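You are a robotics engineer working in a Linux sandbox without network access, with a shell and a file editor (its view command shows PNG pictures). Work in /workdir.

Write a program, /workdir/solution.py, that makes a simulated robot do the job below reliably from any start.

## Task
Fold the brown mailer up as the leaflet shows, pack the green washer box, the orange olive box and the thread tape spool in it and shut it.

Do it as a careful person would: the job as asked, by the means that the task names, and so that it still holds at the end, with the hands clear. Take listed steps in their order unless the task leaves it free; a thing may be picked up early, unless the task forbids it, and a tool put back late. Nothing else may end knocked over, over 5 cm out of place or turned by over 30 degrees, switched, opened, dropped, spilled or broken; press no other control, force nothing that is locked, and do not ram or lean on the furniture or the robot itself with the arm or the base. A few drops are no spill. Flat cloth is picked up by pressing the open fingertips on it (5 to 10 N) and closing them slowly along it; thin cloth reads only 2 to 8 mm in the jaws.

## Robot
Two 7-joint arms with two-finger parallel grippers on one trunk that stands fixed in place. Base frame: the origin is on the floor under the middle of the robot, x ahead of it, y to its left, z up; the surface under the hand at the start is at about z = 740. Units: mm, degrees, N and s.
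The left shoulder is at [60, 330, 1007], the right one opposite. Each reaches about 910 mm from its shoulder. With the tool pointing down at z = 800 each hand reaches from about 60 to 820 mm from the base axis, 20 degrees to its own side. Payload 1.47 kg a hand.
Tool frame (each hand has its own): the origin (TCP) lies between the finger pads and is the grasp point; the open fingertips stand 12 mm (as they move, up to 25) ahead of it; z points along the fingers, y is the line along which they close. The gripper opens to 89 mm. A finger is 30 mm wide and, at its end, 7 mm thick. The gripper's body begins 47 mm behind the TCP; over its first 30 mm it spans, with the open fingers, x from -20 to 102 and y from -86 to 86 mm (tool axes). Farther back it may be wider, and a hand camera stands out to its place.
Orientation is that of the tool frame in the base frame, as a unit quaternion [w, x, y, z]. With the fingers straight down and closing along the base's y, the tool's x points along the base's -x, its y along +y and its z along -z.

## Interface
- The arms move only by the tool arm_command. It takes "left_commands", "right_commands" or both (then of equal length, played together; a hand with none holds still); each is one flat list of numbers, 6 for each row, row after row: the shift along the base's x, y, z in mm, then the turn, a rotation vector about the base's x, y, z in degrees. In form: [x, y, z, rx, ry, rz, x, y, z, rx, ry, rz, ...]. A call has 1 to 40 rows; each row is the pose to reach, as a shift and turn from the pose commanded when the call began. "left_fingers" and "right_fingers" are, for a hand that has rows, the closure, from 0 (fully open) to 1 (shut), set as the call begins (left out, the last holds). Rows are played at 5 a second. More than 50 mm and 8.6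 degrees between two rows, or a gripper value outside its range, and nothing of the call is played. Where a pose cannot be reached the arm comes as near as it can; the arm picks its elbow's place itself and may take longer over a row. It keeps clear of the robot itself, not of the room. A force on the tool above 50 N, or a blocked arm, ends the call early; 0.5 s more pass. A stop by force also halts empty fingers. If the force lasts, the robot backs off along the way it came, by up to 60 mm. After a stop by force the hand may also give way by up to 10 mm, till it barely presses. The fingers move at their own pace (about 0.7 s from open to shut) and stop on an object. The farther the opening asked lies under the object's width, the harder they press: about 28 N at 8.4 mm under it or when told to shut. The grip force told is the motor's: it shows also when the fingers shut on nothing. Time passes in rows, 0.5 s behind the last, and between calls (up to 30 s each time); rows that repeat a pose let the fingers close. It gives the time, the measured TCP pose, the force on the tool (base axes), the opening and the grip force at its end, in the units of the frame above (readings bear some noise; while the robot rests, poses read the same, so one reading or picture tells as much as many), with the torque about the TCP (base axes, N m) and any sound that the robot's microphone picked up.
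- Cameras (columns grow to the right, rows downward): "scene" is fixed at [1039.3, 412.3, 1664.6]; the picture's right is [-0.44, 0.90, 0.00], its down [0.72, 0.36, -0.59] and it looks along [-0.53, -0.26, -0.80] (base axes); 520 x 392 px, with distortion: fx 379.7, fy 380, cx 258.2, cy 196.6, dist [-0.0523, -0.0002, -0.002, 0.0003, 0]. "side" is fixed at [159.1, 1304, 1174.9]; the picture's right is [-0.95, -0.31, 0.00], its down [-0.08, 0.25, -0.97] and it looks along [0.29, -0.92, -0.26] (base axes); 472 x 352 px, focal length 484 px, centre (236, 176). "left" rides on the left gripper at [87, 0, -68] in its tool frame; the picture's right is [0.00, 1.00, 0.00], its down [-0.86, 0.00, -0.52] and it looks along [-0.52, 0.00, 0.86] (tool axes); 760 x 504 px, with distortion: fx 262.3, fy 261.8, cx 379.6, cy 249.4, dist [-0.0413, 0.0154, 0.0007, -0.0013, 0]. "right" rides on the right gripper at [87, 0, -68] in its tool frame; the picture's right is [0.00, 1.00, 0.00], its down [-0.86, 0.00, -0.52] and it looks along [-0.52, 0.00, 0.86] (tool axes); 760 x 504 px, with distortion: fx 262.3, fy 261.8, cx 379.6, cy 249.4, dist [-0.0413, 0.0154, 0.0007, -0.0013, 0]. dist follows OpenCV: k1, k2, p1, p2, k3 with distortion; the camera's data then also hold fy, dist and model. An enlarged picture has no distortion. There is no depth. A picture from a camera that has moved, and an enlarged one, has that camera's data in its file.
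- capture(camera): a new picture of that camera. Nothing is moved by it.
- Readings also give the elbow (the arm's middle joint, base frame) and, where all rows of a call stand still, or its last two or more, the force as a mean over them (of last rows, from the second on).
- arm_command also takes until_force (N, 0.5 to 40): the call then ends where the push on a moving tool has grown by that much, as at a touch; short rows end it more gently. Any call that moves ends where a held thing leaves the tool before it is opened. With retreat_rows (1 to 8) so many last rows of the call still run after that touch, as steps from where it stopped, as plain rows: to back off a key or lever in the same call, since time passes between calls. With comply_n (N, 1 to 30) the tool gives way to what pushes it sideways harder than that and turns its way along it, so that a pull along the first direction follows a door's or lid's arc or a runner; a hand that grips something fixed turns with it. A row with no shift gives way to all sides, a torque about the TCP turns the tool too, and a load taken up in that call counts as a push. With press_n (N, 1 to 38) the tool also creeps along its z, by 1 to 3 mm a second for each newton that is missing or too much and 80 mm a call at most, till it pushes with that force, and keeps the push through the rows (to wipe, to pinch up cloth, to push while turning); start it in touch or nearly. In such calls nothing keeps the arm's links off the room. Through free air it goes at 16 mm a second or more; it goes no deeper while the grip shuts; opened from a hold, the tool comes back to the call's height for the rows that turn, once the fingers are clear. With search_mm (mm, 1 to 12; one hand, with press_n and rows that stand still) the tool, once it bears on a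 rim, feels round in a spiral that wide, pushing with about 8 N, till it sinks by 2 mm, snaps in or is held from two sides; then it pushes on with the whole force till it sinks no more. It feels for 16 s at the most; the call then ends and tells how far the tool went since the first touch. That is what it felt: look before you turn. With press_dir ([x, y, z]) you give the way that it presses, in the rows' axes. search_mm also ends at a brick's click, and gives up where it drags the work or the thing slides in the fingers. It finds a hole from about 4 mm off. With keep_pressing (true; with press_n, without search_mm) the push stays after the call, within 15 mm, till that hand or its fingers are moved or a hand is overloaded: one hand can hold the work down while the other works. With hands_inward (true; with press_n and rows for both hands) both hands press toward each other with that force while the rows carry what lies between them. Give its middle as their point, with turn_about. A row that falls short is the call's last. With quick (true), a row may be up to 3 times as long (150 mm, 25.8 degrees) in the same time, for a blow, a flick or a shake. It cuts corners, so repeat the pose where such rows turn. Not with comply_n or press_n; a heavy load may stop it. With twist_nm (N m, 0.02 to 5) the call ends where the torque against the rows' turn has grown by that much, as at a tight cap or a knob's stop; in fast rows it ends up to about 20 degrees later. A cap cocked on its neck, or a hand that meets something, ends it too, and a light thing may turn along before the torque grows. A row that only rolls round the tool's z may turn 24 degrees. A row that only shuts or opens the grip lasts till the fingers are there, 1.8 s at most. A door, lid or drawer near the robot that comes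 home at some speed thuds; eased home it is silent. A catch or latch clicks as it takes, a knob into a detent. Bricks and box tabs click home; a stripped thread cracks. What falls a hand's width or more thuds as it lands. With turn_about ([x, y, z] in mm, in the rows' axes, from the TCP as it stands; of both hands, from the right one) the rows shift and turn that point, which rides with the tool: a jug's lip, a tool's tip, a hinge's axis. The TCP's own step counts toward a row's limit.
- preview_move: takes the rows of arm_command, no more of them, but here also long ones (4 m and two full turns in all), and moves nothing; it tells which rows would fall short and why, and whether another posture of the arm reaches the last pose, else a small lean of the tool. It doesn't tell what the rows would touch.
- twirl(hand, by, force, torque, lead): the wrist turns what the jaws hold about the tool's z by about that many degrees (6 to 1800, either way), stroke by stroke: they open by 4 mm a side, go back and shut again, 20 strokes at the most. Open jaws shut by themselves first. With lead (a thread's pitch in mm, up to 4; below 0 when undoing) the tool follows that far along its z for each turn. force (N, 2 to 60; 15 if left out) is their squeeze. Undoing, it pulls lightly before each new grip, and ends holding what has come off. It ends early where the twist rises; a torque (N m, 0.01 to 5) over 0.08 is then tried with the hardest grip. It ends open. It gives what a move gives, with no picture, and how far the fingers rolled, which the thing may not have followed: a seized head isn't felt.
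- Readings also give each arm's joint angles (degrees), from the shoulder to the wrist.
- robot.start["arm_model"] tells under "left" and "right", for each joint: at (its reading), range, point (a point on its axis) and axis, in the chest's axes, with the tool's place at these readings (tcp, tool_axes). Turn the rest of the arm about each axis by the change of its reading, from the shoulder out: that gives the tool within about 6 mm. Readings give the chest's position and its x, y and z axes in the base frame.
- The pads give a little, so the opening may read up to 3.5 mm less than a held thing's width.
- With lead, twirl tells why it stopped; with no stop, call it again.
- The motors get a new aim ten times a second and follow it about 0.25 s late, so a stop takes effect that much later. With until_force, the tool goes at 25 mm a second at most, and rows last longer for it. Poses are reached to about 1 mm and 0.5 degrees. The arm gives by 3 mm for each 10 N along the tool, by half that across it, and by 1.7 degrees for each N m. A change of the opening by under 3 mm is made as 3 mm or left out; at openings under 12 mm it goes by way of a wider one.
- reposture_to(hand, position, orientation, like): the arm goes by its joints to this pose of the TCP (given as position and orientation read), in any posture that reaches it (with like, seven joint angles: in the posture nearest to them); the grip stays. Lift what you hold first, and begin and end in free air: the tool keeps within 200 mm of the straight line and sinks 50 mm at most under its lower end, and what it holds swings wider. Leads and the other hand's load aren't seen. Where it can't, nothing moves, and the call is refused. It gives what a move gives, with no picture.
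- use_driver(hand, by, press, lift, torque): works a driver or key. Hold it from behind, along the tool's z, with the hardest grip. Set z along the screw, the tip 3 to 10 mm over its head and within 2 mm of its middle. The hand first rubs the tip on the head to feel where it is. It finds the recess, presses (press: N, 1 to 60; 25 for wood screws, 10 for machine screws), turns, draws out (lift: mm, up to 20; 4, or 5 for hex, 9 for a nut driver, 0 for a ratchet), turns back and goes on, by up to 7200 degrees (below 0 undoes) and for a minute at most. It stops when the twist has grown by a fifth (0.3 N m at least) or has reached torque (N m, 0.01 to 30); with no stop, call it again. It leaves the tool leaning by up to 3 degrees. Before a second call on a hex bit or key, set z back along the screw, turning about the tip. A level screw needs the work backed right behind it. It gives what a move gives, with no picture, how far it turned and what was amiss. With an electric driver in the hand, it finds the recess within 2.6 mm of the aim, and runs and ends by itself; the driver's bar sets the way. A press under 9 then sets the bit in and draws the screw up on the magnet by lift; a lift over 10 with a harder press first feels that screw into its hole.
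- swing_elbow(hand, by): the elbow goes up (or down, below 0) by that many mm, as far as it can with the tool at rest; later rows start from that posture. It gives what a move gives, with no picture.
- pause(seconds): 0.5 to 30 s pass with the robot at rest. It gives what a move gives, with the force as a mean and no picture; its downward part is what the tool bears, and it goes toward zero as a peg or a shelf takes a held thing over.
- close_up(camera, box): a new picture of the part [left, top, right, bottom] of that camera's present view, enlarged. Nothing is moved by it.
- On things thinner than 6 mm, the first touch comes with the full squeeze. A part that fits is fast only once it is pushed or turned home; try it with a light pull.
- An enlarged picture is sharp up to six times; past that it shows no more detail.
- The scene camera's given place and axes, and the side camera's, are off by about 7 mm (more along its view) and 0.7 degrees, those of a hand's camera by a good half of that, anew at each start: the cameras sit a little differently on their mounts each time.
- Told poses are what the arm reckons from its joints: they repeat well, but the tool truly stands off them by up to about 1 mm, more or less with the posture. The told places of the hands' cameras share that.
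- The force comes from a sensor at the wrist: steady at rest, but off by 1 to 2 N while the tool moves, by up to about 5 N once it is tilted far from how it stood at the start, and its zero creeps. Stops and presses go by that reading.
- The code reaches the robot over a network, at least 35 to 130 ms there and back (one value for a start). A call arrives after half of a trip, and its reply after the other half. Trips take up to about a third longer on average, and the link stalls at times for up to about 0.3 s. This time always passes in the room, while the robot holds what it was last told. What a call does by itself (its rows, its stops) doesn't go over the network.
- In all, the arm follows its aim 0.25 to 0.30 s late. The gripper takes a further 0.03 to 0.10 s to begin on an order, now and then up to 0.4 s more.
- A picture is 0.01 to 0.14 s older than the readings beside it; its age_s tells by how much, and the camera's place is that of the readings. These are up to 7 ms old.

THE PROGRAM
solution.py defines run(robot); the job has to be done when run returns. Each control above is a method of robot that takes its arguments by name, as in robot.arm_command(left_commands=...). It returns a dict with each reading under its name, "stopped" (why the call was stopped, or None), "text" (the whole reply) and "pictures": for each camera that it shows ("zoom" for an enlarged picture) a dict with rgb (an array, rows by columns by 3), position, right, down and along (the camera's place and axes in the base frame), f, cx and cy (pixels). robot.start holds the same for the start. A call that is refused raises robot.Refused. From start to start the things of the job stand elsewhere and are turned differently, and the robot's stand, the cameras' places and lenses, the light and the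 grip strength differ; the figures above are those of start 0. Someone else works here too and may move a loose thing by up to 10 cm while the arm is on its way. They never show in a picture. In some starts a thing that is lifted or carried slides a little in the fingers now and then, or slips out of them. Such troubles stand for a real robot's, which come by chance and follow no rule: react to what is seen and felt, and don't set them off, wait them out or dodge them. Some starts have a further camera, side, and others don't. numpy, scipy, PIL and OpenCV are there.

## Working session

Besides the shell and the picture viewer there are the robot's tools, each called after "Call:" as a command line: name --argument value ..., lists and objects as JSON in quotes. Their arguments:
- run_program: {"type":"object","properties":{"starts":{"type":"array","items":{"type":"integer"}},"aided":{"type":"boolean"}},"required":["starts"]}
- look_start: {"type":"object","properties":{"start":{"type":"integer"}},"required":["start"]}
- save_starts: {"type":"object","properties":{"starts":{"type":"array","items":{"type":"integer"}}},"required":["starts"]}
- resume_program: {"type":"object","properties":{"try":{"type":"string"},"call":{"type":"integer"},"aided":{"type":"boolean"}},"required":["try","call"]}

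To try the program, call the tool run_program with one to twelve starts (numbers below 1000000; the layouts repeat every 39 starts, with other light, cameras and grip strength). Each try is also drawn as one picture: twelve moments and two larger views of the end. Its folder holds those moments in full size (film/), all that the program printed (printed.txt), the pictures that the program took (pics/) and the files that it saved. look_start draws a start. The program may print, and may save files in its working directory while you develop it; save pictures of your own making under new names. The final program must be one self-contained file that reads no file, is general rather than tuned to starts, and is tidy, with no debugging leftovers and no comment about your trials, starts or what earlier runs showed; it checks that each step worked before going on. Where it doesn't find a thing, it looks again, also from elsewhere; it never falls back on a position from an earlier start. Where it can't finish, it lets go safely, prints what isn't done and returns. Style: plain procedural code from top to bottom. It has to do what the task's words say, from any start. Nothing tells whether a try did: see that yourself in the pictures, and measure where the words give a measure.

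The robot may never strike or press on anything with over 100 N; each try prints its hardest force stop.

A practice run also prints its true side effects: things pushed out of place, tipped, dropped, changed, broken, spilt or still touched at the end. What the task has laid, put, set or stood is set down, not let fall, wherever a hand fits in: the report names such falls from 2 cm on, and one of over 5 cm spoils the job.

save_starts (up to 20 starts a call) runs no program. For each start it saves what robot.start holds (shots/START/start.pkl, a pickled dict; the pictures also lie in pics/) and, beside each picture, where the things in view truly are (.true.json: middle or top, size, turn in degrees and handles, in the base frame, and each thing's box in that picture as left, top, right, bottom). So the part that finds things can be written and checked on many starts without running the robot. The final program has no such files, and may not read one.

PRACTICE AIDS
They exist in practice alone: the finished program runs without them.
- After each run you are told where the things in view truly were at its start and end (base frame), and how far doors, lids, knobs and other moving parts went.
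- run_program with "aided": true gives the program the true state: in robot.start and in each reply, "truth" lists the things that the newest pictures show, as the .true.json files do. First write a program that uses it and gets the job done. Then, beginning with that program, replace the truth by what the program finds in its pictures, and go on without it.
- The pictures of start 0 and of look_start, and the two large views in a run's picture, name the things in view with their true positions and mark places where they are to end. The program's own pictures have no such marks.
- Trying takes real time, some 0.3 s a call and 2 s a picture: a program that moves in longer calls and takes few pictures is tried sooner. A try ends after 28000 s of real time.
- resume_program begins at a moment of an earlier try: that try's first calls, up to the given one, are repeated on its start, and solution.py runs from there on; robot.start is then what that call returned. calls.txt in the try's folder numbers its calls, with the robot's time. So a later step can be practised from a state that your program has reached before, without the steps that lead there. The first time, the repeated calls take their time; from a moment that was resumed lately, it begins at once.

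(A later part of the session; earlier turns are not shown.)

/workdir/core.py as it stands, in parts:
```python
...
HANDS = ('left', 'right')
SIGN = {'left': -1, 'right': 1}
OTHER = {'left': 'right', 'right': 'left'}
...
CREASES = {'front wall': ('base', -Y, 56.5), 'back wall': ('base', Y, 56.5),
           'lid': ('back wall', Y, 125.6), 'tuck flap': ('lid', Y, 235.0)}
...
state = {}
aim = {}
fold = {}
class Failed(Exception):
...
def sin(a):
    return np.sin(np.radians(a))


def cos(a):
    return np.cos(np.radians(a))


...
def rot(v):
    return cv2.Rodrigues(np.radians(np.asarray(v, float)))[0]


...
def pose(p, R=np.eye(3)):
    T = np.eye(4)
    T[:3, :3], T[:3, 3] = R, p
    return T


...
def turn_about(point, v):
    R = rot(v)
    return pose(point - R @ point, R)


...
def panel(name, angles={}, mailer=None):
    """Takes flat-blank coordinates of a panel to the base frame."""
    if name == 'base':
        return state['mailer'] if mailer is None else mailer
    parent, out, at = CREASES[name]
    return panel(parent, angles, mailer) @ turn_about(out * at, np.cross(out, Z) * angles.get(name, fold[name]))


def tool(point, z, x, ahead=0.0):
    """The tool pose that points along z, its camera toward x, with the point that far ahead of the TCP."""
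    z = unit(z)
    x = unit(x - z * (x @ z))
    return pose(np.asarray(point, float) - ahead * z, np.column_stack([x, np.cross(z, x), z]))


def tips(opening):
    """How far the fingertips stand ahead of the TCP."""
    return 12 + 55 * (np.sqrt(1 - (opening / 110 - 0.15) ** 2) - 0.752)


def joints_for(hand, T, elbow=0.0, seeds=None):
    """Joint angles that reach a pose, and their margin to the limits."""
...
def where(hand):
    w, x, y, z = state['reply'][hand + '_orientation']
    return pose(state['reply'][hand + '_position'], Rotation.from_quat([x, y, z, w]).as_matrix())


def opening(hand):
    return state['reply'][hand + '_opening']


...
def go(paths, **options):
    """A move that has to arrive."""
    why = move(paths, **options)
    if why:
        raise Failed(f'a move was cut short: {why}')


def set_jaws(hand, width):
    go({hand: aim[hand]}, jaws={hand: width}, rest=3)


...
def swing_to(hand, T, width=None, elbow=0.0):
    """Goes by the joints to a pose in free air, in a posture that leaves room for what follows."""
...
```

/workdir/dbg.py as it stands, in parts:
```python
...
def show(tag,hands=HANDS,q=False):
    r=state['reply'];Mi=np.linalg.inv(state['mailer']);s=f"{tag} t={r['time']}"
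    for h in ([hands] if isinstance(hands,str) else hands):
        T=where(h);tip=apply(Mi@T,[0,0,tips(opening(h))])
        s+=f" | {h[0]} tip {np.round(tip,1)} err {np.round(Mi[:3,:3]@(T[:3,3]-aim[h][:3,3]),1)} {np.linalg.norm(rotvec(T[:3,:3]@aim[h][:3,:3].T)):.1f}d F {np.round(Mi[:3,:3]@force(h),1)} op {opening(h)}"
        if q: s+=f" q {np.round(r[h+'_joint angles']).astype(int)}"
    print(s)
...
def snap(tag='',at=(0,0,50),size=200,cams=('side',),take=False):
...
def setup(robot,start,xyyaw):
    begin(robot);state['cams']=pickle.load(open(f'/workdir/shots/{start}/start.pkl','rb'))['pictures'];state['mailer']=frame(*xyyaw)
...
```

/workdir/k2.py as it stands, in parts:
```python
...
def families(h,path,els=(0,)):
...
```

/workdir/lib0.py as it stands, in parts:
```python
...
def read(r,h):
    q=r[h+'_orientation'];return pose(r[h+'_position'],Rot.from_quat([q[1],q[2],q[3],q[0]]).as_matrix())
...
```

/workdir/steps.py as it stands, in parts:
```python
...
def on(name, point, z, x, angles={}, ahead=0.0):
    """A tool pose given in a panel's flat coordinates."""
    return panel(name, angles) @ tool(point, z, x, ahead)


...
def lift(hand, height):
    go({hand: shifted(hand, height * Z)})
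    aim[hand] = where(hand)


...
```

```bash
cd /workdir && cat steps.py && cat dbg.py && cat e6.py && cat k2.py && cat mk.sh last.sh && cat tools_truth.py
```

```text
# ---------------------------------------------------------------- the steps

def on(name, point, z, x, angles={}, ahead=0.0):
    """A tool pose given in a panel's flat coordinates."""
    return panel(name, angles) @ tool(point, z, x, ahead)


def finger_at(point, normal, z, x, width, finger):
    """The tool pose in which one fingertip (+1 or -1 along the tool's y) touches a card's face."""
    T = tool(np.zeros(3), z, x)
    centre = point + normal * (3.5 + CARD / 2)
    T[:3, 3] = centre - T[:3, 2] * (tips(width) - 3.5) - T[:3, 1] * finger * (width / 2 + 3.5)
    return T


def bear_down(hand, newtons=22.0):
    """Lowers the fingertips onto the card and leaves them pressing straight down."""
    go({hand: aim[hand]}, rest=2)
    idle = force(hand)
    if not move({hand: shifted(hand, -20 * Z)}, mm=2, until_force=3):
        raise Failed('the hand found nothing to press on')
    outward = unit((aim[hand][:3, 3] - [60, -330 * SIGN[hand], 0]) * [1, 1, 0])
    error = -newtons * Z
    for _ in range(4):
        step = error * [0.25, 0.25, 0.42] + 0.12 * error[2] * outward
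        go({hand: pose(aim[hand][:3, 3] + step, aim[hand][:3, :3])}, mm=4, rest=2)
        error = force(hand) - idle - newtons * Z
        if np.linalg.norm(error[:2]) < 2 and abs(error[2]) < 0.2 * newtons:
            break


def lift(hand, height):
    go({hand: shifted(hand, height * Z)})
    aim[hand] = where(hand)


def slide_blank(target):
    M = state['mailer']

    def spot(h, height):
        return M @ tool([SIGN[h] * 200, 0, height], -Z, SIGN[h] * X, tips(0))

    for h in HANDS:
        swing_to(h, spot(h, 80), 0)
    go({h: spot(h, 5) for h in HANDS})
    move({h: aim[h] for h in HANDS}, rest=10, press_n=8)
    show('pressed')
    go({h: [between(M, target, t) @ np.linalg.inv(M) @ aim[h] for t in np.linspace(0.2, 1, 5)] for h in HANDS}, mm=6, deg=2, press_n=8, rest=2)
    show('slid')
    go({h: shifted(h, 60 * Z) for h in HANDS})
    aim.update({h: where(h) for h in HANDS})
    state['mailer'] = target


def raise_front():
    M = state['mailer']
    back = [0, 56.5, 0]
    lean = np.array([0, -sin(20), -cos(20)])
    swing_to('left', on('base', [-20, 95, 70], lean, Y, ahead=tips(60)), 60)
    go({'left': on('base', [-20, 95, 12], lean, Y, ahead=tips(60))})
    bear_down('left')
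    show('held', 'left')

    def ramp(book, depth, width=60):
        edge = apply(turn_about(back, -X * book), [35, -125.3, -CARD / 2])
        rise = max(60, book)
        z = np.array([0, cos(rise), -sin(rise)])
        return M @ tool(edge + np.cross(X, z) * width / 2, z, -X, tips(width) - depth)

    def gripped(book, front):
        return M @ turn_about(back, -X * book) @ np.linalg.inv(M) @ on('front wall', [35, -116.5, 0], Y, -X, {'front wall': front})

    swing_to('right', M @ pose([0, -15, 80]) @ np.linalg.inv(M) @ ramp(0, 15), 60)
    go({'right': [M @ pose([0, -12, 0]) @ np.linalg.inv(M) @ ramp(0, 15), ramp(0, 15)]}, mm=15)
    show('edge', 'right', True)
    for a, b in ((0, 10), (10, 30), (30, 60)):
        go({'right': [ramp(t, 15 + t / 5) for t in np.linspace(a, b, 6)]}, mm=12, rest=1)
        show(f'ramp{b}', 'right')
        snap(f'ramp{b}', size=260)
    go({'right': gripped(66, 0)}, jaws={'right': 0}, mm=4, rest=3)
    show('gripped', 'right')
    if opening('right') < 1.5:
        raise Failed('the front wall is not in the jaws')
    go({'right': [gripped(b, 0) for b in np.linspace(66, 90, 5)]}, mm=15)
    show('book', q=True)
    snap('book', size=260)
    go({'right': [gripped(b, 90 - b) for b in np.linspace(90, 50, 6)]}, mm=15)
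    show('back')
    lift('left', 15)
    go({'left': [shifted('left', [0, 0, 40]), shifted('left', [-230, 0, 120])]})
    go({'right': [gripped(b, 90 - b) for b in np.linspace(50, 0, 8)]}, mm=12)
    show('down', 'right')
    fold.update({'front wall': 90, 'back wall': 48})
    snap('down', size=260)


def hold_base(hand, x, y, camera, width=40):
    def spot(height):
        return on('base', [x, y, height], -Z, camera, ahead=tips(width))

    swing_to(hand, spot(130), width)
    go({hand: spot(10)}, mm=25)
    bear_down(hand)


def crease_front(top=163):
    M = state['mailer']

    def gripped(angle):
        return on('front wall', [35, -116.5, 0], Y, -X, {'front wall': angle})

    def push(angle, rise=60):
        P = np.linalg.inv(M) @ panel('front wall', {'front wall': angle})
        return M @ finger_at(apply(P, [55, -112, 0]), -P[:3, 2], [0, cos(rise), -sin(rise)], X, 0, 0)

    go({'right': [gripped(a) for a in (*np.linspace(90, 128, 5), *np.linspace(128, 72, 6))]}, mm=12)
    set_jaws('right', 40)
    go({'right': aim['right'] @ pose([0, 0, -70])})
    swing_to('right', M @ pose([0, -30, 60]) @ np.linalg.inv(M) @ push(60, 55), 0)
    hold_base('left', -50, 33, Y)
    show('held', 'left')
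    snap('held', size=200)
    go({'right': [M @ pose([0, -25, 0]) @ np.linalg.inv(M) @ push(60, 55), push(60, 55), push(75, 55), push(95)]}, mm=10)
    for a, b in ((95, 130), (130, 145), (145, 155), (155, top)):
        go({'right': [push(t) for t in np.linspace(a, b, 5)]}, mm=8, rest=2)
        show(f'push{b}')
        snap(f'push{b}', at=(60, -20, 20), size=110)
    go({'right': [push(t) for t in np.linspace(top, 78, 8)]}, mm=12)
    lift('right', 100)
    fold['front wall'] = 90


def crease_back(top=163):
    def wing(wall, lid, out=0):
        return on('lid', [126, 192, 0], [-cos(25), -sin(25), 0], -Y, {'back wall': wall, 'lid': lid}, out)

    now = fold['back wall']
    swing_to('right', wing(now, 0, 70), 45)
    show('prewing', 'right', True)
    go({'right': wing(now, 0)}, mm=15)
    set_jaws('right', 0)
    show('wing', 'right')
    if opening('right') < 1.5:
        raise Failed('the wing is not in the jaws')
    snap('wing', size=260)
    lift('left', 110)
    go({'left': shifted('left', [-230, -50, 80])})
    for a, b in ((now, 90), (90, 118), (118, 145), (145, top)):
        go({'right': [wing(t, min(0, 118 - t)) for t in np.linspace(a, b, 6)]}, mm=12, rest=2)
        show(f'page{b}', 'right', True)
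        snap(f'page{b}', size=200)
    go({'right': [wing(t, l) for t, l in zip(np.linspace(top, 90, 10), np.linspace(118 - top, -24, 10))]}, mm=12)
    show('returned', 'right')
    set_jaws('right', 45)
    go({'right': wing(90, -24, 80)})


def fold_ears(hand, top=167):
    s = SIGN[hand]
    hold_base(OTHER[hand], -s * 25, 0, -Y, 30)
    show('held', OTHER[hand], True)
    for wall in ('back', 'front'):
        _, up, at = CREASES[wall + ' wall']
        ear = f'{hand} {wall} ear'

        def peg(angle, radius=33.0):
            swing = np.interp(angle, [-50, 0, 60, 165], [-70, -20, 10, 20])
            T = tool(np.zeros(3), -cos(38) * np.array([s * cos(swing), 0, sin(swing)]) - sin(38) * up, -Z)
            face = np.array([s * sin(angle), 0, -cos(angle)])
            point = np.array([s * (90 + radius * cos(angle)), 0, radius * sin(angle)]) + up * (at + 16)
            T[:3, 3] = point + face * (5.5 + np.abs(face @ T[:3, :2]) @ [11, 2]) - T[:3, 2] * (tips(0) - 4)
            return panel(wall + ' wall') @ T

        first = fold[ear] - 20
        swing_to(hand, pose(60 * Z) @ peg(first, 110), 0)
        go({hand: [peg(first, 90), peg(first, 38)]}, mm=20)
        show('behind', hand, True)
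        for a, b in ((first, 20), (20, 60), (60, 110), (110, top)):
            go({hand: [peg(t, np.interp(t, [30, 90], [38, 33])) for t in np.linspace(a, b, 6)]}, mm=8, rest=2)
            show(f'ear{b}', hand)
            snap(f'{ear} {b}', at=(s * 70, 0, 50), size=140, cams=('side',) if hand == 'right' else ('scene',))
        go({hand: [peg(t) for t in np.linspace(top, 80, 8)] + [pose(state['mailer'][:3, 0] * s * 70 + 40 * Z) @ peg(80)]}, mm=12)
    lift(hand, 110)
    lift(OTHER[hand], 130)

# ================= debugging helpers (not for the final program)
import pickle
from PIL import Image
SHEET=[]
np.set_printoptions(suppress=True,linewidth=200)
def note(r):
    extra=[l for l in r['text'].split('\n') if not l.startswith(('time','left_','right_','chest')) and 'joints allow' not in l and 'changed by as much' not in l and l.strip()]
    if extra: print('   !!',[e[:150] for e in extra])
def show(tag,hands=HANDS,q=False):
    r=state['reply'];Mi=np.linalg.inv(state['mailer']);s=f"{tag} t={r['time']}"
    for h in ([hands] if isinstance(hands,str) else hands):
        T=where(h);tip=apply(Mi@T,[0,0,tips(opening(h))])
        s+=f" | {h[0]} tip {np.round(tip,1)} err {np.round(Mi[:3,:3]@(T[:3,3]-aim[h][:3,3]),1)} {np.linalg.norm(rotvec(T[:3,:3]@aim[h][:3,:3].T)):.1f}d F {np.round(Mi[:3,:3]@force(h),1)} op {opening(h)}"
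        if q: s+=f" q {np.round(r[h+'_joint angles']).astype(int)}"
    print(s)
def dproject(c,P):
    P=np.asarray(P,float)-c['position'];d=P@c['along'];x=P@c['right']/d;y=P@c['down']/d
    return np.stack([c['cx']+c['f']*x,c['cy']+c.get('fy',c['f'])*y],-1)
def shortname(n): return ''.join(w[0].upper() if w in('left','right') else w[:2] for w in n.split())
def truths(rs,take=False):
    T={}
    for r in rs:
        for t in r.get('truth',[]): T[t['name']]=t
    A={n[13:]:t['now'] for n,t in T.items() if 'now' in t}
    m=T.get('brown mailer')
    print('   ANG',' '.join(f"{shortname(n)}={a:.0f}" for n,a in sorted(A.items()) if abs(a)>=1.5),(m['centre'],m['yaw'],m['tilt']) if m else None)
    if take:
        fold.update(A)
        if m: state['mailer']=truepose(T)
    state['T']=T
    return A
def truepose(T):
    from scipy.optimize import least_squares
    m=T['brown mailer']
    def res(p):
        M=frame(*p);e=list(np.array(m['centre'][:2])-p[:2])+[(p[2]-m['yaw'])*2]
        for n,t in T.items():
            if 'pivot' in t and CREASES[n[13:]][0]=='base':
                _,o,d=CREASES[n[13:]];e+=list(apply(M,o*d)[:2]-t['pivot'][:2])
        return e
    return frame(*least_squares(res,[*m['centre'][:2],m['yaw']]).x)
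def add(im,tag):
    im=cv2.resize(np.ascontiguousarray(im),(440,330),interpolation=cv2.INTER_AREA);cv2.putText(im,tag,(4,16),0,.55,(255,255,0),1);SHEET.append(im)
    L=SHEET;c=min(4,len(L));L=L+[L[0]*0]*(-len(L)%c)
    Image.fromarray(np.vstack([np.hstack(L[i:i+c]) for i in range(0,len(L),c)])).save('sheet.png')
def snap(tag='',at=(0,0,50),size=200,cams=('side',),take=False):
    rs=[]
    for cam in cams:
        if cam in HANDS:
            r=state['robot'].capture(camera=cam);rs.append(r);add(r['pictures'][cam]['rgb'],tag);continue
        c=state['cams'][cam];P=apply(state['mailer'],at);u,v=dproject(c,P);w=size*c['f']/((P-c['position'])@c['along'])
        H,W=c['rgb'].shape[:2]
        r=state['robot'].close_up(camera=cam,box=[float(max(0,u-w)),float(max(0,v-w*.75)),float(min(W,u+w)),float(min(H,v+w*.75))]);rs.append(r)
        add(r['pictures']['zoom']['rgb'],tag)
    print(tag,end='');return truths(rs,take)
def frame(x,y,yaw): return pose([x,y,741.3],rot([0,0,yaw]))
def setup(robot,start,xyyaw):
    begin(robot);state['cams']=pickle.load(open(f'/workdir/shots/{start}/start.pkl','rb'))['pictures'];state['mailer']=frame(*xyyaw)
def run(robot):
    try: exp(robot)
    except (Failed,robot.Refused) as e:
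        print('FAILED',e);show('end',q=True);snap('failed',cams=('side','scene'))
    print('\n'*3000)
def exp(robot):
    setup(robot,16,(410,4,-93));fold.update({'front wall':90,'back wall':76,'lid':-12,'left front ear':-34,'right front ear':-34,'right back ear':-10,'left back ear':-10})
    go({'right':shifted('right',[60,0,60])})
    fold_ears('right')
    snap('ears',size=200,take=True)
    go({'left':shifted('left',[-230,0,50])})
    fold_ears('left')
    snap('ears',size=200,take=True,cams=('side','scene'))
exec(open('/workdir/core.py').read());exec(open('/workdir/steps.py').read())
np.set_printoptions(suppress=True,linewidth=200)
fold.update({n:0. for n in CREASES})
def families(h,path,els=(0,)):
    for el in els:
        seen=[]
        for j5,j6 in((0,65),(90,80),(-90,80),(90,-60),(-90,-60),(170,20)):
            for j7 in(-90,90):
                q,m=joints_for(h,path[0],el,[[10,25,el,110,j5,j6,j7]])
                if m<0 or any(np.abs(q-s).max()<3 for s in seen): continue
                seen.append(q);qs=[q];ms=[m]
                for T in path[1:]:
                    q2,m=joints_for(h,T,el,[qs[-1]])
                    if np.abs(q2-qs[-1]).max()>150: m=-1
                    qs.append(q2);ms.append(m)
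                print('  el',el,np.round(qs[0]).astype(int),np.round(qs[-1]).astype(int),round(min(ms)))
if __name__=='__main__':
  for cx in (400,500):
    state['mailer']=pose([cx,0,741.3],rot([0,0,-90]))
    for tilt in(0,30):
        print(cx,tilt)
        families('right',[on('lid',[128+o,190,0],[-cos(tilt),-sin(tilt),0],Y,{'back wall':w,'lid':l}) for w,l,o in((48,0,70),(48,0,0),(70,0,0),(90,0,0),(118,0,0),(140,-22,0),(163,-45,0))])
#!/bin/bash
cat "$@" > /workdir/solution.py; python3 -m py_compile /workdir/solution.py
#!/bin/bash
d=$(ls -d /workdir/runs/* | tail -1); echo $d; grep -v '^$' $d/printed.txt | cut -c1-${W:-230}; [ -f $d/sheet.png ] && cp $d/sheet.png /workdir/v/sheet.png; true
import json,pickle,glob,numpy as np
def truth(s):
    T={}
    for f in sorted(glob.glob(f'shots/{s}/pics/*.true.json')):
        for t in json.load(open(f))['things']:
            T.setdefault(t['name'],t)
    return T
def start(s): return pickle.load(open(f'shots/{s}/start.pkl','rb'))
if __name__=='__main__':
    for s in range(40):
        T=truth(s);S=start(s)
        m=T.get('brown mailer')
        print(s,list(S['pictures']),m['centre'],m['size'],m['yaw'],T['brown mailer inside']['size'] if 'brown mailer inside' in T else None, 'L',S['left_position'],'R',S['right_position'],S['chest position'])
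        for n,t in T.items():
            if 'mailer' not in n: print('     ',n,t['centre'],t['size'],t['yaw'],t['tilt'])
```

View /workdir/start0/pics/000_scene.png

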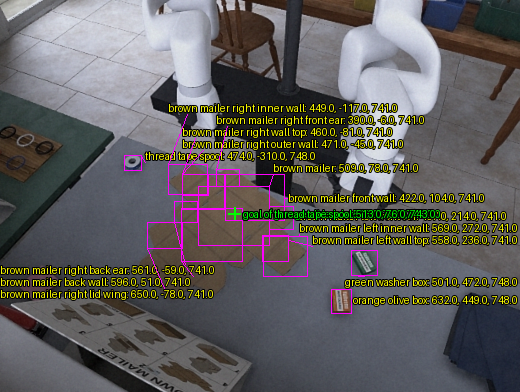

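```bash
cd /workdir && ls runs && ls runs/021_start16 && ls runs/021_start16/film && grep -v '^$' runs/021_start16/printed.txt | cut -c1-200 | tail -50; ls v pics
```

```text
003_start4
004_start4
005_start16
006_start16
007_start16
008_start16
009_start16
010_start16
011_start16
012_start16
013_start16
014_start16
015_start16
016_start16
017_start16
018_start16
019_start16
020_start16
021_start16
calls.txt
film
film.png
pics
printed.txt
sheet.png
solution.py
00_0s.png
01_13s.png
02_31s.png
03_44s.png
04_56s.png
05_69s.png
06_87s.png
07_100s.png
08_113s.png
09_128s.png
10_159s.png
11_176s.png
held t=114.3 | l tip [-50.2  33.6   1.2] err [ 3.   4.6 12.8] 0.6d F [-2.1 -1.1 21.9] op 40.4
held   ANG bawa=35 frwa=63 ([419.0, 0.0, 741.0], -89.0, 0)
push130 t=121.0 | l tip [-50.2  33.8   1.2] err [ 3.   4.7 12.8] 0.8d F [-1.9 -0.8 21.6] op 40.4 | r tip [ 54.5 -23.8  42.7] err [-0.5 -0.8  0. ] 0.1d F [-0.1 -3.5  0.8] op 0.0
push130   ANG bawa=35 frwa=130 ([419.0, -1.0, 741.0], -89.0, 0)
push145 t=123.4 | l tip [-50.2  34.    1.3] err [ 3.   4.9 12.9] 0.8d F [-1.8 -0.3 21.3] op 40.4 | r tip [ 54.6 -14.8  34.7] err [-0.4 -2.6  1.8] 0.1d F [ 2.1 -7.2  6.3] op 0.0
push145   ANG bawa=35 frwa=142 Lfrea=-13 Rfrea=-13 ([419.0, -1.0, 741.0], -88.0, 0)
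push155 t=125.9 | l tip [-50.2  34.    1.3] err [ 2.9  5.  12.9] 0.9d F [-1.8  0.  21.1] op 40.4 | r tip [54.7 -9.9 28.6] err [-0.3 -3.4  3.7] 0.1d F [  4.2 -10.6  12.5] op 0.0
push155   ANG bawa=35 frwa=149 Lfrea=-34 Rfrea=-34 ([420.0, -1.0, 741.0], -88.0, 0)
push163 t=128.5 | l tip [-50.2  34.1   1.3] err [ 2.9  5.1 12.9] 0.9d F [-1.8  0.  21.1] op 40.4 | r tip [54.8 -5.7 20.7] err [-0.2 -2.6  2.8] 0.1d F [ 2.5 -8.1  8.8] op 0.0
push163   ANG bawa=35 frwa=158 Lfrea=-69 Rfrea=-69 ([420.0, -1.0, 741.0], -88.0, 0)
front   ANG bawa=35 frwa=90 Lfrea=-34 Rfrea=-34 ([420.0, -1.0, 741.0], -88.0, 0)
prewing t=141.9 | r tip [167.6 183.5  89. ] err [-0.3  0.1 -0.2] 0.2d F [0.3 0.6 0. ] op 45.1 q [ -8  62  -1  66  60 104 102]
wing t=145.4 | r tip [103.1 158.5  71. ] err [ 0.  -0.1 -0.8] 0.2d F [ 0.6 -0.2  0.2] op 2.9
wing   ANG bawa=35 frwa=90 Lfrea=-34 ([420.0, -1.0, 741.0], -88.0, 0)
   !! ['stopped in row 3 (left hand): the held thing left the tool; the commanded pose is now the measured one']
page90 t=155.0 | r tip [103.6  56.8 123.9] err [ 0.5  0.2 -1. ] 0.3d F [0.2 0.8 1.2] op 2.9 q [ -2  15   3 131  74  70  37]
page90   ANG bawa=81 frwa=90 li=9 Rfrea=-34 ([410.0, -1.0, 742.0], -89.0, 0)
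page118 t=159.1 | r tip [103.6  -2.  114.5] err [0.6 0.  4. ] 0.8d F [ 1.5 -3.  12.8] op 3.1 q [ -2   4   4 152  92  66  -4]
page118   ANG bawa=107 frwa=90 li=12 Rfrea=-34 ([407.0, -1.0, 742.0], -88.0, 0)
page145 t=162.5 | r tip [103.2 -24.9  94.7] err [0.3 1.2 5.2] 1.8d F [ 1.2 -2.2 13.7] op 3.1 q [ -3   5   4 155  94  66 -11]
page145   ANG bawa=137 frwa=90 li=-16 Rbaea=-2 Rfrea=-34 Rliwi=3 ([413.0, -1.0, 741.0], -86.0, 0)
page163 t=165.7 | r tip [105.9 -32.5  80.4] err [ 3.   2.7 10.3] 3.0d F [ 6.9 -6.7 31.6] op 5.2 q [ -3   8   3 156  96  67 -16]
page163   ANG bawa=146 frwa=90 li=-22 Rbaea=-18 Rfrea=-34 Rliwi=4 Rouwa=3 ([413.0, 0.0, 745.0], -86.0, 2)
returned t=171.4 | r tip [103.3  79.7 119.5] err [ 0.2  0.6 -0.6] 0.1d F [ 0.6  0.4 -0.6] op 3.1
back   ANG bawa=76 li=-12 Rbaea=-10 ([410.0, 4.0, 741.0], -93.0, 0)
pics:

v:
rect.png
rect2.png
scene0.png
scene1.png
scene2.png
scene3.png
sheet.png
t.png
tops.png
```

```bash
cd /workdir && ls runs/003_start4/pics runs/004_start4/pics | head -60; cat runs/021_start16/calls.txt | tail -12
```

```text
runs/003_start4/pics:
000_left.json
000_left.png
000_right.json
000_right.png
000_scene.json
000_scene.png
000_side.json
000_side.png
001_zoom.json
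001_zoom.png
002_zoom.json
002_zoom.png
003_zoom.json
003_zoom.png
004_right.json
004_right.png

runs/004_start4/pics:
000_left.json
000_left.png
000_right.json
000_right.png
000_scene.json
000_scene.png
000_side.json
000_side.png
001_zoom.json
001_zoom.png
002_zoom.json
002_zoom.png
003_zoom.json
003_zoom.png
004_zoom.json
004_zoom.png
005_zoom.json
005_zoom.png
006_zoom.json
006_zoom.png
007_zoom.json
007_zoom.png
008_zoom.json
008_zoom.png
009_zoom.json
009_zoom.png
010_zoom.json
010_zoom.png
82 155.0 s close_up
83 159.1 s arm_command
84 159.2 s close_up
85 162.5 s arm_command
86 162.6 s close_up
87 165.7 s arm_command
88 165.8 s close_up
89 171.4 s arm_command
90 173.3 s arm_command
91 174.4 s arm_command
92 174.5 s close_up
93 175.8 s close_up
```

View /workdir/runs/021_start16/sheet.png

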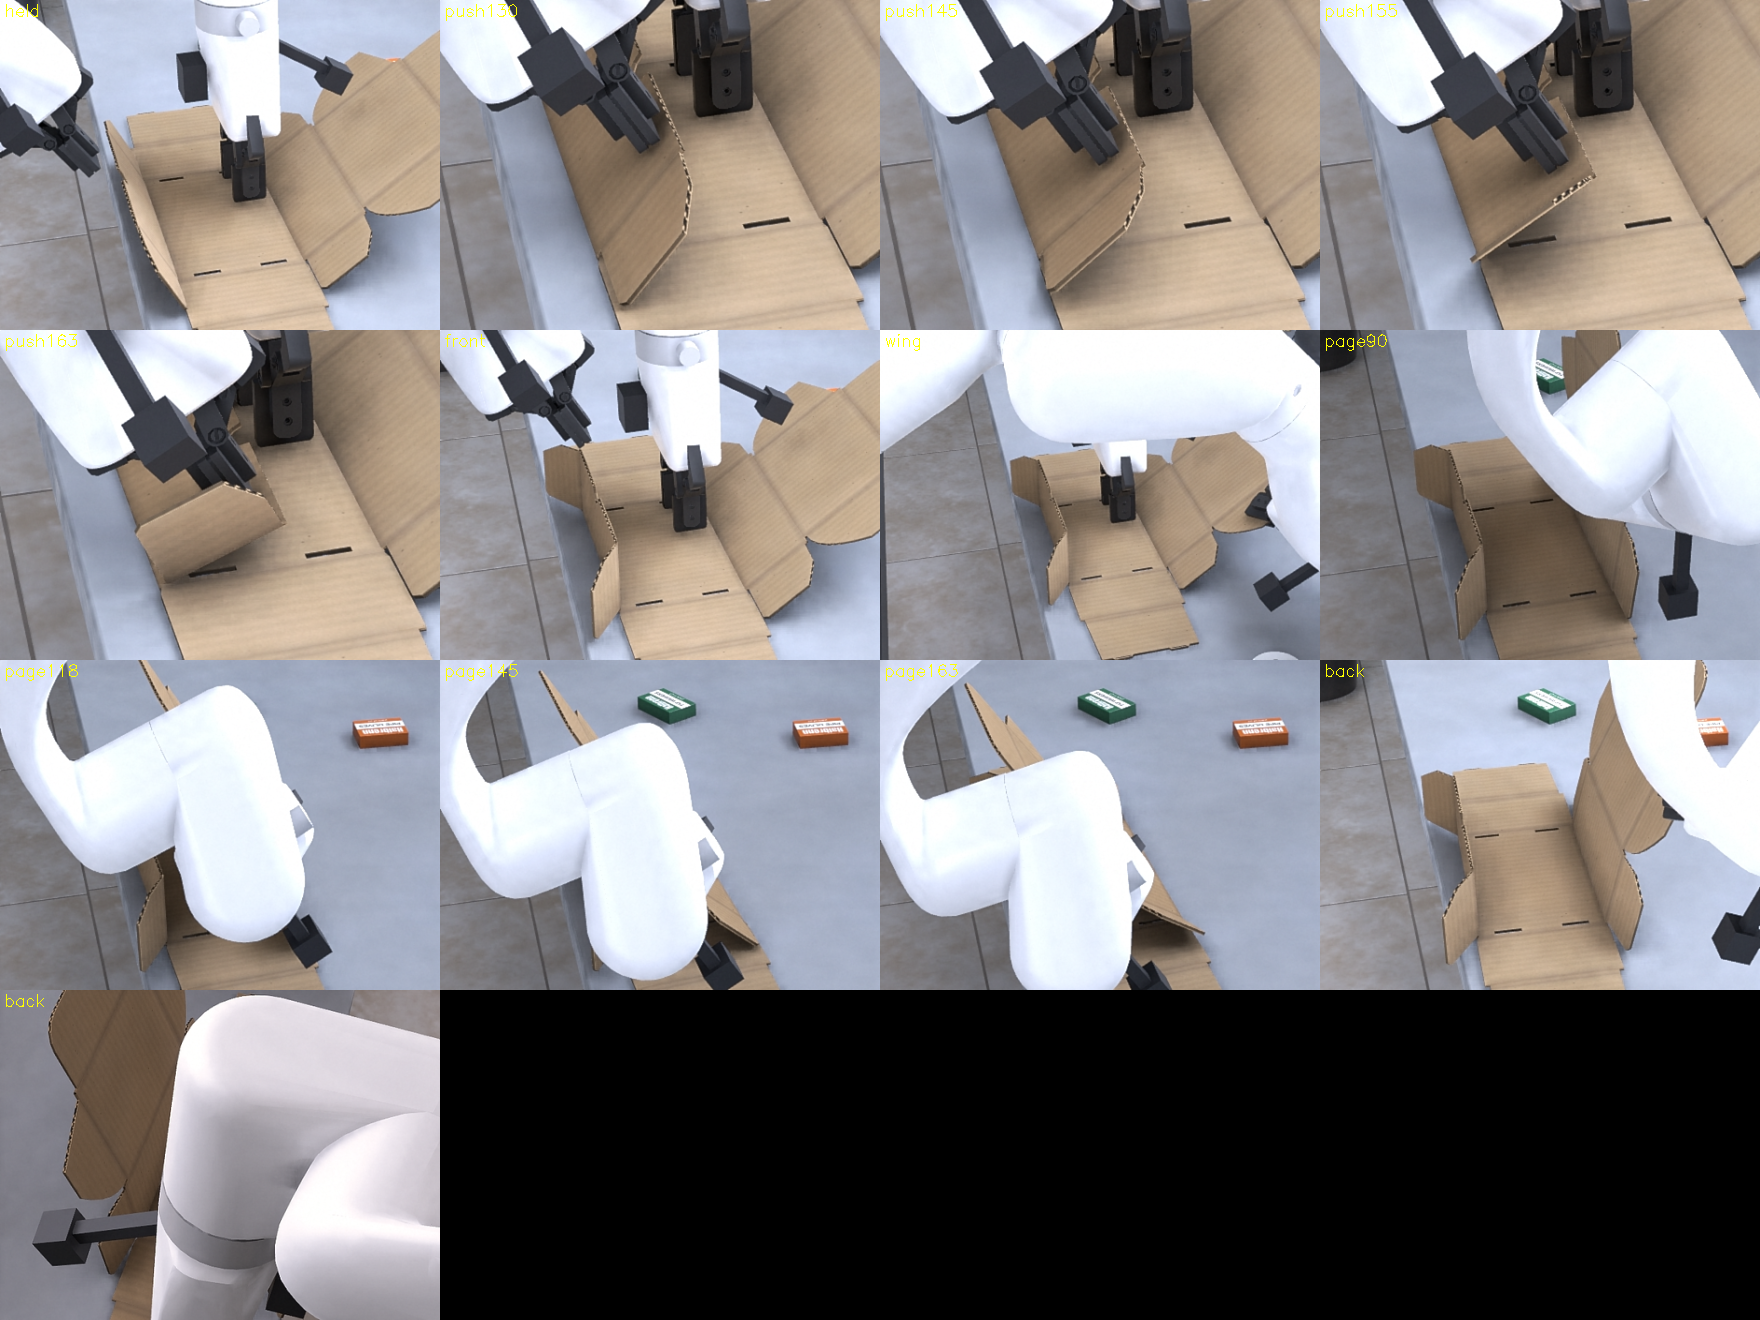

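```bash
cd /workdir
cat > k3.py <<'E'
exec(open('/workdir/k2.py').read().split("if __name__")[0])
def held(h,angle,roll,cam):
    s=SIGN[h];M=state['mailer']
    return M@turn_about(np.array([s*93.3,0,0]),s*roll*Y)@np.linalg.inv(M)@on('front wall',[s*40,-116.5,0],Y,cam*s*X,{'front wall':angle})
def plough(h,u,z,e,w,cam):
    s=SIGN[h];n=np.array([-s*sin(e),0,cos(e)])
    return on('base',np.array([s*u,0,z])+n*w/2,[-s*cos(e),0,-sin(e)],cam*Y,ahead=tips(w))
for cx in (400,470):
  state['mailer']=pose([cx,0,741.3],rot([0,0,-90]))
  print('=====',cx)
  for cam in (1,-1):
    print('hold cam',cam)
    families('right',[held('right',a,r,cam) for a,r in ((90,0),(115,0),(138,0),(90,0),(55,0),(90,0),(90,20))])
  for cam in (1,-1):
    print('plough cam',cam)
    families('left',[plough('left',u,z,e,w,cam) for u,z,e,w in ((280,40,40,60),(233,12,40,60),(190,45,40,60),(140,55,40,60),(96,52,40,60),(96,45,65,60),(96,28,90,50))])
E
python3 k3.py
```

```text
===== 400
hold cam 1
  el 0 [ 46   5   0 142   0  33 136] [ 41  -4   0 153  42  23  92] -1
hold cam -1
  el 0 [ 46   5   0 142   0  33 -44] [ 41  -4   0 153  42  23 -88] 28
plough cam 1
  el 0 [-17   7   0 145  55  63 -60] [ 37  10   0 138   0  32  37] 32
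  el 0 [ -26   36    0  123 -129  -62  112] [  37   33    0  101  180  -46 -143] -1
plough cam -1
  el 0 [-17   7   0 145  55  63 120] [  37   10    0  138    0   32 -143] -1
  el 0 [ -26   36    0  123 -129  -62  -68] [ 37  33   0 101 180 -46  37] -1
===== 470
hold cam 1
  el 0 [ 39  13   0 131   0  36 129] [ 33   6   0 141  39  27  89] -1
hold cam -1
  el 0 [ 39  13   0 131   0  36 -51] [ 33   6   0 141  39  27 -91] 36
plough cam 1
  el 0 [-15  16   0 132  56  64 -55] [ 32  18   0 125   0  37  32] 46
  el 0 [ -22   44    0  105 -129  -66  121] [  32   44    0   83 -180  -53 -148] -1
plough cam -1
  el 0 [-15  16   0 132  56  64 125] [  32   18    0  125    0   37 -148] -1
  el 0 [ -22   44    0  105 -129  -66  -59] [  32   44    0   83 -180  -53   32] -5
```

```bash
cd /workdir && cat > k3.py <<'E'
exec(open('/workdir/k2.py').read().split("if __name__")[0])
def held(h,angle,roll,cam):
    s=SIGN[h];M=state['mailer']
    return M@turn_about(np.array([s*93.3,0,0]),s*roll*Y)@np.linalg.inv(M)@on('front wall',[s*40,-116.5,0],Y,cam*s*X,{'front wall':angle})
def plough(h,u,z,e,w,lean=25):
    s=SIGN[h];n=np.array([-s*sin(e),0,cos(e)])
    return on('base',np.array([s*u,0,z])+n*w/2,np.array([-s*cos(e),0,-sin(e)])*cos(lean)+Y*sin(lean),Y,ahead=tips(w))
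def trace(h,path,el=0):
    q=None
    for T in path:
        q,m=joints_for(h,T,el,None if q is None else [q]);print('   ',np.round(q).astype(int),round(m))
def peg(hand,wall,angle,radius=33.,el=55,sw=[-10,0,10,20]):
    s=SIGN[hand];_, up, at = CREASES[wall + ' wall']
    swing = np.interp(angle, [-20, 0, 60, 150], sw)
    T = tool(np.zeros(3), -cos(el) * np.array([s * cos(swing), 0, sin(swing)]) - sin(el) * up, -Z if 0 else s*X-up)
    face = np.array([s * sin(angle), 0, -cos(angle)])
    point = np.array([s * (90 + radius * cos(angle)), 0, radius * sin(angle)]) + up * (at + 25)
    T[:3, 3] = point + face * (5.5 + np.abs(face @ T[:3, :2]) @ [11, 2]) - T[:3, 2] * (tips(0) - 4)
    return panel(wall + ' wall') @ T
if __name__=='__main__':
 for cx in (400,470):
  state['mailer']=pose([cx,0,741.3],rot([0,0,-90]))
  print('=====',cx)
  fold.update({'front wall':90,'back wall':76})
  trace('right',[held('right',a,r,1) for a,r in ((55,0),(70,0),(90,20),(90,0),(115,0),(138,0))])
  print('plough')
  trace('left',[plough('left',u,z,e,w) for u,z,e,w in ((280,40,40,60),(233,12,40,60),(190,45,40,60),(140,55,40,60),(96,52,40,60),(96,45,65,60),(96,28,90,50))])
  for wall in ('front','back'):
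    print(wall)
    trace('left',[peg('left',wall,a,r) for a,r in ((-20,90),(-20,38),(30,38),(90,33),(150,33))])
E
python3 k3.py
```

```text
===== 400
    [  57    2    0  153  -82   29 -138] 28
    [  49    0    0  152  -48   21 -176] -1
    [ 41  -4   0 153  42  23  92] 28
    [ 46   5   0 142   0  33 136] 39
    [ 36  21   0 119  16  62 116] 59
    [ 30  43   0  93  22  89 110] 65
plough
    [-17  -5   0 163  88  52 -82] 18
    [ -5   1   0 163 104  49 -90] 18
    [  7  -8   0 165 110  43 -82] 16
    [ 19  -8   0 162 121  37 -82] 19
    [ 28  -4   0 158 132  34 -86] 23
    [  42    4    0  142  153    0 -106] 22
    [ 58  21   0 129 126 -26 -73] 49
front
    [ 20 -14   0 171  84  30  35] 10
    [ 30  -7   0 164  93  26  35] 17
    [ 20   1   0 155  70  36  46] 26
    [ 20   7   0 146  62  40  53] 34
    [ 25  10   0 142  60  41  58] 39
back
    [  3  31   0 113  41  62  67] 68
    [ 10  28   0 117  45  59  69] 64
    [ 12  17   0 132  53  47  65] 49
    [ 18  11   0 139  61  39  65] 42
    [ 26  13   0 138  66  32  67] 43
===== 470
    [  47    8    0  145  -87   25 -142] 33
    [ 42   8   0 144 -45  19 174] 1
    [ 33   6   0 141  39  27  89] 40
    [ 39  13   0 131   0  36 129] 46
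    [ 32  31   0 104  14  68 114] 61
    [ 26  55   0  70  19  99 111] 63
plough
    [-13   5   0 150  90  50 -79] 31
    [ -4  10   0 150 102  48 -86] 31
    [  5   3   0 151 106  43 -79] 29
    [ 15   3   0 150 114  38 -79] 31
    [ 23   6   0 147 123  35 -81] 34
    [ 39  11   0 135 121   2 -76] 45
    [ 48  27   0 116 135 -27 -93] 39
front
    [ 14  -2   0 158  78  32  36] 23
    [ 23   3   0 153  84  29  38] 28
    [ 15  10   0 142  63  39  49] 39
    [ 16  17   0 133  56  44  56] 48
    [ 21  19   0 129  54  45  62] 52
back
    [ 2 41  0 95 38 68 71] 77
    [ 8 39  0 99 41 65 73] 79
    [  9  27   0 117  49  52  69] 64
    [ 15  21   0 125  55  43  69] 56
    [ 21  21   0 125  59  36  72] 56
```

```bash
cd /workdir && python3 - <<'E'
s=open('steps.py').read()
i=s.index('def hold_base');
s=s[:i]+'''def front_grip(x, camera, angle=90.0, out=0.0):
    return on('front wall', [x, -116.5, 0], Y, camera * X, {'front wall': angle}, out)


def crease_walls():
    go({'right': [front_grip(35, -1, a) for a in np.linspace(90, 138, 6)]}, mm=12, rest=1)
    show('front138', 'right')
    snap('front138', size=200)
    go({'right': [front_grip(35, -1, a) for a in np.linspace(138, 50, 10)]}, mm=12)

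    def wing(wall, lid, out=0, raised=0):
        hinge = state['mailer'] @ turn_about([0, -56.5, 0], X * raised) @ np.linalg.inv(state['mailer'])
        return hinge @ on('lid', [-126, 192, 0], [cos(25), -sin(25), 0], -Y, {'back wall': wall, 'lid': lid}, out)

    now = fold['back wall']
    swing_to('left', wing(now, 0, 70), 45)
    go({'left': wing(now, 0)}, mm=15)
    set_jaws('left', 0)
    show('wing', HANDS, True)
    if opening('left') < 1.5:
        raise Failed('the wing is not in the jaws')
    for a, b in ((now, 90), (90, 120), (120, 138)):
        go({'left': [wing(t, np.interp(t, [90, 138], [0, -18]), 0, np.interp(t, [now, 70], [0, 2])) for t in np.linspace(a, b, 6)]}, mm=12, rest=2)
        show(f'page{b}')
    snap(f'page{b}', size=200)
    go({'left': [wing(t, -10, 0, 1) for t in np.linspace(130, 76, 8)]}, mm=12)
    show('returned')
    set_jaws('left', 45)
    go({'left': wing(76, -10, 80), 'right': [front_grip(35, -1, a) for a in np.linspace(50, 77, 4)]}, mm=20)
    fold.update({'front wall': 77, 'back wall': 76, 'lid': -10})


def let_go_front(hand):
    set_jaws(hand, 45)
    lift(hand, 75)


def hold_front(hand):
    s = SIGN[hand]
    swing_to(hand, front_grip(s * 42, s, 90, 75), 60)
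    go({hand: front_grip(s * 42, s)}, mm=15)
    set_jaws(hand, 0)
    show('hold', hand, True)
    if opening(hand) < 1.5:
        raise Failed('the front wall is not in the jaws')
    fold['front wall'] = 90


def fold_ears(hand, top=150):
    s = SIGN[hand]
    for wall in ('back', 'front'):
        _, up, at = CREASES[wall + ' wall']
        ear = f'{hand} {wall} ear'
        rise = 50 if wall == 'back' else 60

        def peg(angle, radius=34.0):
            swing = np.interp(angle, [-20, 0, 60, 150], [-10, 0, 10, 25])
            T = tool(np.zeros(3), -cos(rise) * np.array([s * cos(swing), 0, sin(swing)]) - sin(rise) * up, s * X - up)
            face = np.array([s * sin(angle), 0, -cos(angle)])
            point = np.array([s * (90 + radius * cos(angle)), 0, radius * sin(angle)]) + up * (at + 24)
            T[:3, 3] = point + face * (5.5 + np.abs(face @ T[:3, :2]) @ [11, 2]) - T[:3, 2] * (tips(0) - 4)
            return panel(wall + ' wall') @ T

        swing_to(hand, pose(70 * Z) @ peg(-20, 100), 0)
        go({hand: [peg(-20, 85), peg(-25, 40)]}, mm=20)
        show('behind', hand, True)
        for a, b in ((-20, 30), (30, 90), (90, top)):
            go({hand: [peg(t, np.interp(t, [30, 90], [40, 34])) for t in np.linspace(a, b, 6)]}, mm=8, rest=2)
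            show(f'ear{b}', hand)
            snap(f'{ear} {b}', at=(s * 70, 0, 50), size=140, cams=('side',) if hand == 'right' else ('scene',))
        go({hand: [peg(t) for t in np.linspace(top, 65, 8)] + [pose(state['mailer'][:3, 0] * s * 60 + 60 * Z) @ peg(65)]}, mm=12)
        fold[ear] = 0.555 * top


def roll_side(hand):
    s, holder, M = SIGN[hand], OTHER[hand], state['mailer']

    def jaws(u, z, rise, width, lean=8):
        inward = np.array([-s * sin(rise), 0, cos(rise)])
        along = np.array([-s * cos(rise), 0, -sin(rise)]) * cos(lean) + Y * sin(lean)
        return on('base', np.array([s * u, -25, z]) + inward * width / 2, along, Y, ahead=tips(width))

    level = aim[holder]
    tilted = [M @ turn_about([-s * 93.3, 0, 0], -s * a * Y) @ np.linalg.inv(M) @ level for a in (7, 14, 20)]
    swing_to(hand, jaws(300, 90, 40, 60), 60)
    go({holder: tilted, hand: jaws(290, 30, 40, 60)}, mm=15, deg=4)
    go({hand: [jaws(270, 13, 40, 60), jaws(233, 13, 40, 60)]}, mm=15)
    show('under', HANDS, True)
    snap('under', at=(s * 120, 0, 60), size=200, cams=('scene',))
    go({holder: tilted[::-1] + [level]}, mm=15, deg=4)
    for path in ([(200, 41, 40), (165, 57, 40), (136, 58, 40)], [(96.5, 52, 40)], [(96, 48, 55), (96, 45, 68)], [(96, 42, 90)]):
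        go({hand: [jaws(*p, 60) for p in path]}, mm=8, deg=4, rest=2)
        show(f'plough{path[-1]}', HANDS, True)
        snap(f'{path[-1]}', at=(s * 80, 0, 60), size=150, cams=('scene',))
    for width, z in ((48, 36), (36, 28), (26, 24), (17, 22)):
        go({hand: jaws(96, z, 90, width)}, jaws={hand: width}, rest=2)
        show(f'close{width}')
        snap(f'close{width}', at=(s * 80, 0, 40), size=120, cams=('scene',))
    go({hand: jaws(94.8, 22, 90, 9.7)}, jaws={hand: 0}, rest=4)
    show('squeezed')
    snap('squeezed', at=(s * 80, 0, 40), size=120, cams=('scene',))
    set_jaws(hand, 30)
    lift(hand, 110)
'''
open('steps.py','w').write(s)
E
cat > e6.py <<'E'
def exp(robot):
    setup(robot,16,(419.5,0,-88.7));fold.update({'front wall':90,'back wall':36})
    aim['right']=front_grip(35,-1)
    print(np.round(where('right')-aim['right'],2));aim['right']=where('right')
    crease_walls()
    let_go_front('right')
    snap('creased',size=200)
    hold_front('right')
    snap('held',size=200)
    fold_ears('left')
    snap('ears',size=200,cams=('scene',))
    roll_side('left')
    snap('rolled',size=150,cams=('side','scene'))
E
./mk.sh core.py steps.py dbg.py e6.py; grep -n "" runs/020_start16/calls.txt | sed -n 42,50p; cat runs/021_start16/solution.py | tail -12
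```

```text
42:42 80.3 s arm_command
43:43 82.6 s arm_command
44:44 87.1 s arm_command
45:45 87.2 s close_up
46:46 90.9 s reposture_to
47:47 92.4 s arm_command
48:48 93.4 s arm_command
49:49 94.7 s arm_command
50:50 96.6 s arm_command
    begin(robot);state['cams']=pickle.load(open(f'/workdir/shots/{start}/start.pkl','rb'))['pictures'];state['mailer']=frame(*xyyaw)
def run(robot):
    try: exp(robot)
    except (Failed,robot.Refused) as e:
        print('FAILED',e);show('end',q=True);snap('failed',cams=('side','scene'))
    print('\n'*3000)
def exp(robot):
    setup(robot,16,(419.5,0,-88.7));fold.update({'front wall':90,'back wall':36})
    crease_front()
    snap('front',size=200,take=True)
    crease_back()
    snap('back',size=200,take=True,cams=('side','scene'))
```

Call:
resume_program --try "020_start16" --call 45 --aided true

```text
start 16: the program ran to its end; ended at 231 s after 73 calls; force stops 0; side effects: spares mailer front is still touched; picture: runs/022_start16/film.png
truly, at the start (base frame, mm): brown mailer middle [484.0, 11.0, 741.0], turned -81.0 degrees; green washer box middle [501.0, 378.0, 748.0], turned 117.0 degrees; brown mailer inside top [488.0, 11.0, 743.0], turned -81.0 degrees; orange olive box middle [654.0, 259.0, 748.0], turned 175.0 degrees; thread tape spool middle [534.0, -312.0, 748.0], turned 70.0 degrees; brown mailer right front ear middle [414.0, -118.0, 741.0], turned to -0.0 degrees (shut 90.0, open 0.0); brown mailer front wall middle [394.0, -4.0, 741.0], turned to 0.0 degrees (shut 90.0, open 0.0); brown mailer right outer wall middle [505.0, -116.0, 741.0], turned to -0.0 degrees (shut 90.0, open 0.0); brown mailer left inner wall middle [451.0, 211.0, 741.0], turned to 0.0 degrees (shut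 90.0, open 0.0); brown mailer left wall top middle [457.0, 174.0, 741.0], turned to 0.0 degrees (shut 90.0, open 0.0); brown mailer right wall top middle [511.0, -153.0, 741.0], turned to 0.0 degrees (shut 90.0, open 0.0); brown mailer left outer wall middle [463.0, 137.0, 741.0], turned to -0.0 degrees (shut 90.0, open 0.0); brown mailer left front ear middle [376.0, 109.0, 741.0], turned to -0.0 degrees (shut 90.0, open 0.0); brown mailer right inner wall middle [517.0, -190.0, 741.0], turned to 0.0 degrees (shut 90.0, open 0.0); brown mailer left back ear middle [553.0, 139.0, 741.0], turned to 0.0 degrees (shut 90.0, open 0.0); brown mailer right back ear middle [591.0, -88.0, 741.0], turned to 0.0 degrees (shut 90.0, open 0.0)
truly, at the end (base frame, mm): brown mailer middle [420.0, -1.0, 746.0], turned -89.0 degrees; green washer box middle [501.0, 378.0, 748.0], turned 117.0 degrees; brown mailer inside top [424.0, -1.0, 747.0], turned -89.0 degrees; orange olive box middle [654.0, 259.0, 748.0], turned 175.0 degrees; thread tape spool middle [534.0, -312.0, 748.0], turned 70.0 degrees; brown mailer front wall middle [363.0, -4.0, 780.0], turned to 89.4 degrees (shut 90.0, open 0.0); brown mailer right front ear middle [366.0, -119.0, 774.0], turned to -1.0 degrees (shut 90.0, open 0.0); brown mailer left inner wall middle [418.0, 105.0, 826.0], turned to 67.6 degrees (shut 90.0, open 0.0); brown mailer left wall top middle [417.0, 135.0, 807.0], turned to 35.1 degrees (shut 90.0, open 0.0); brown mailer left front ear middle [386.0, 88.0, 783.0], turned to 85.9 degrees (shut 90.0, open 0.0); brown mailer right outer wall middle [423.0, -129.0, 742.0], turned to 2.3 degrees (shut 90.0, open 0.0); brown mailer left outer wall middle [417.0, 114.0, 777.0], turned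 to 48.7 degrees (shut 90.0, open 0.0); brown mailer left back ear middle [468.0, 94.0, 791.0], turned to 75.5 degrees (shut 90.0, open 0.0); brown mailer back wall middle [493.0, -1.0, 776.0], turned to 61.9 degrees (shut 90.0, open 0.0); brown mailer right wall top middle [424.0, -167.0, 742.0], turned to 1.3 degrees (shut 90.0, open 0.0); brown mailer left lid wing middle [533.0, 104.0, 859.0], turned to 0.0 degrees (shut 90.0, open 0.0)
truly, parts that move: brown mailer right front ear turns from 90 (shut) to 0 (open) degrees: -0 at the start, -3 to -0 on the way, -1 at the end; brown mailer front wall turns from 90 (shut) to 0 (open) degrees: 0 at the start, 0 to 137.7 on the way, 89.4 at the end; brown mailer right outer wall turns from 90 (shut) to 0 (open) degrees: -0 at the start, -0 to 2.5 on the way, 2.3 at the end; brown mailer left inner wall turns from 90 (shut) to 0 (open) degrees: 0 at the start, 0 to 112.9 on the way, 67.6 at the end; brown mailer left wall top turns from 90 (shut) to 0 (open) degrees: 0 at the start, -0.1 to 67.2 on the way, 35.1 at the end; brown mailer right wall top turns from 90 (shut) to 0 (open) degrees: 0 at the start, -0.1 to 6 on the way, 1.3 at the end; brown mailer left outer wall turns from 90 (shut) to 0 (open) degrees: -0 at the start, -0 to 90.4 on the way, 48.7 at the end; brown mailer left front ear turns from 90 (shut) to 0 (open) degrees: -0 at the start, -3 to 149.9 on the way, 85.9 at the end
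```

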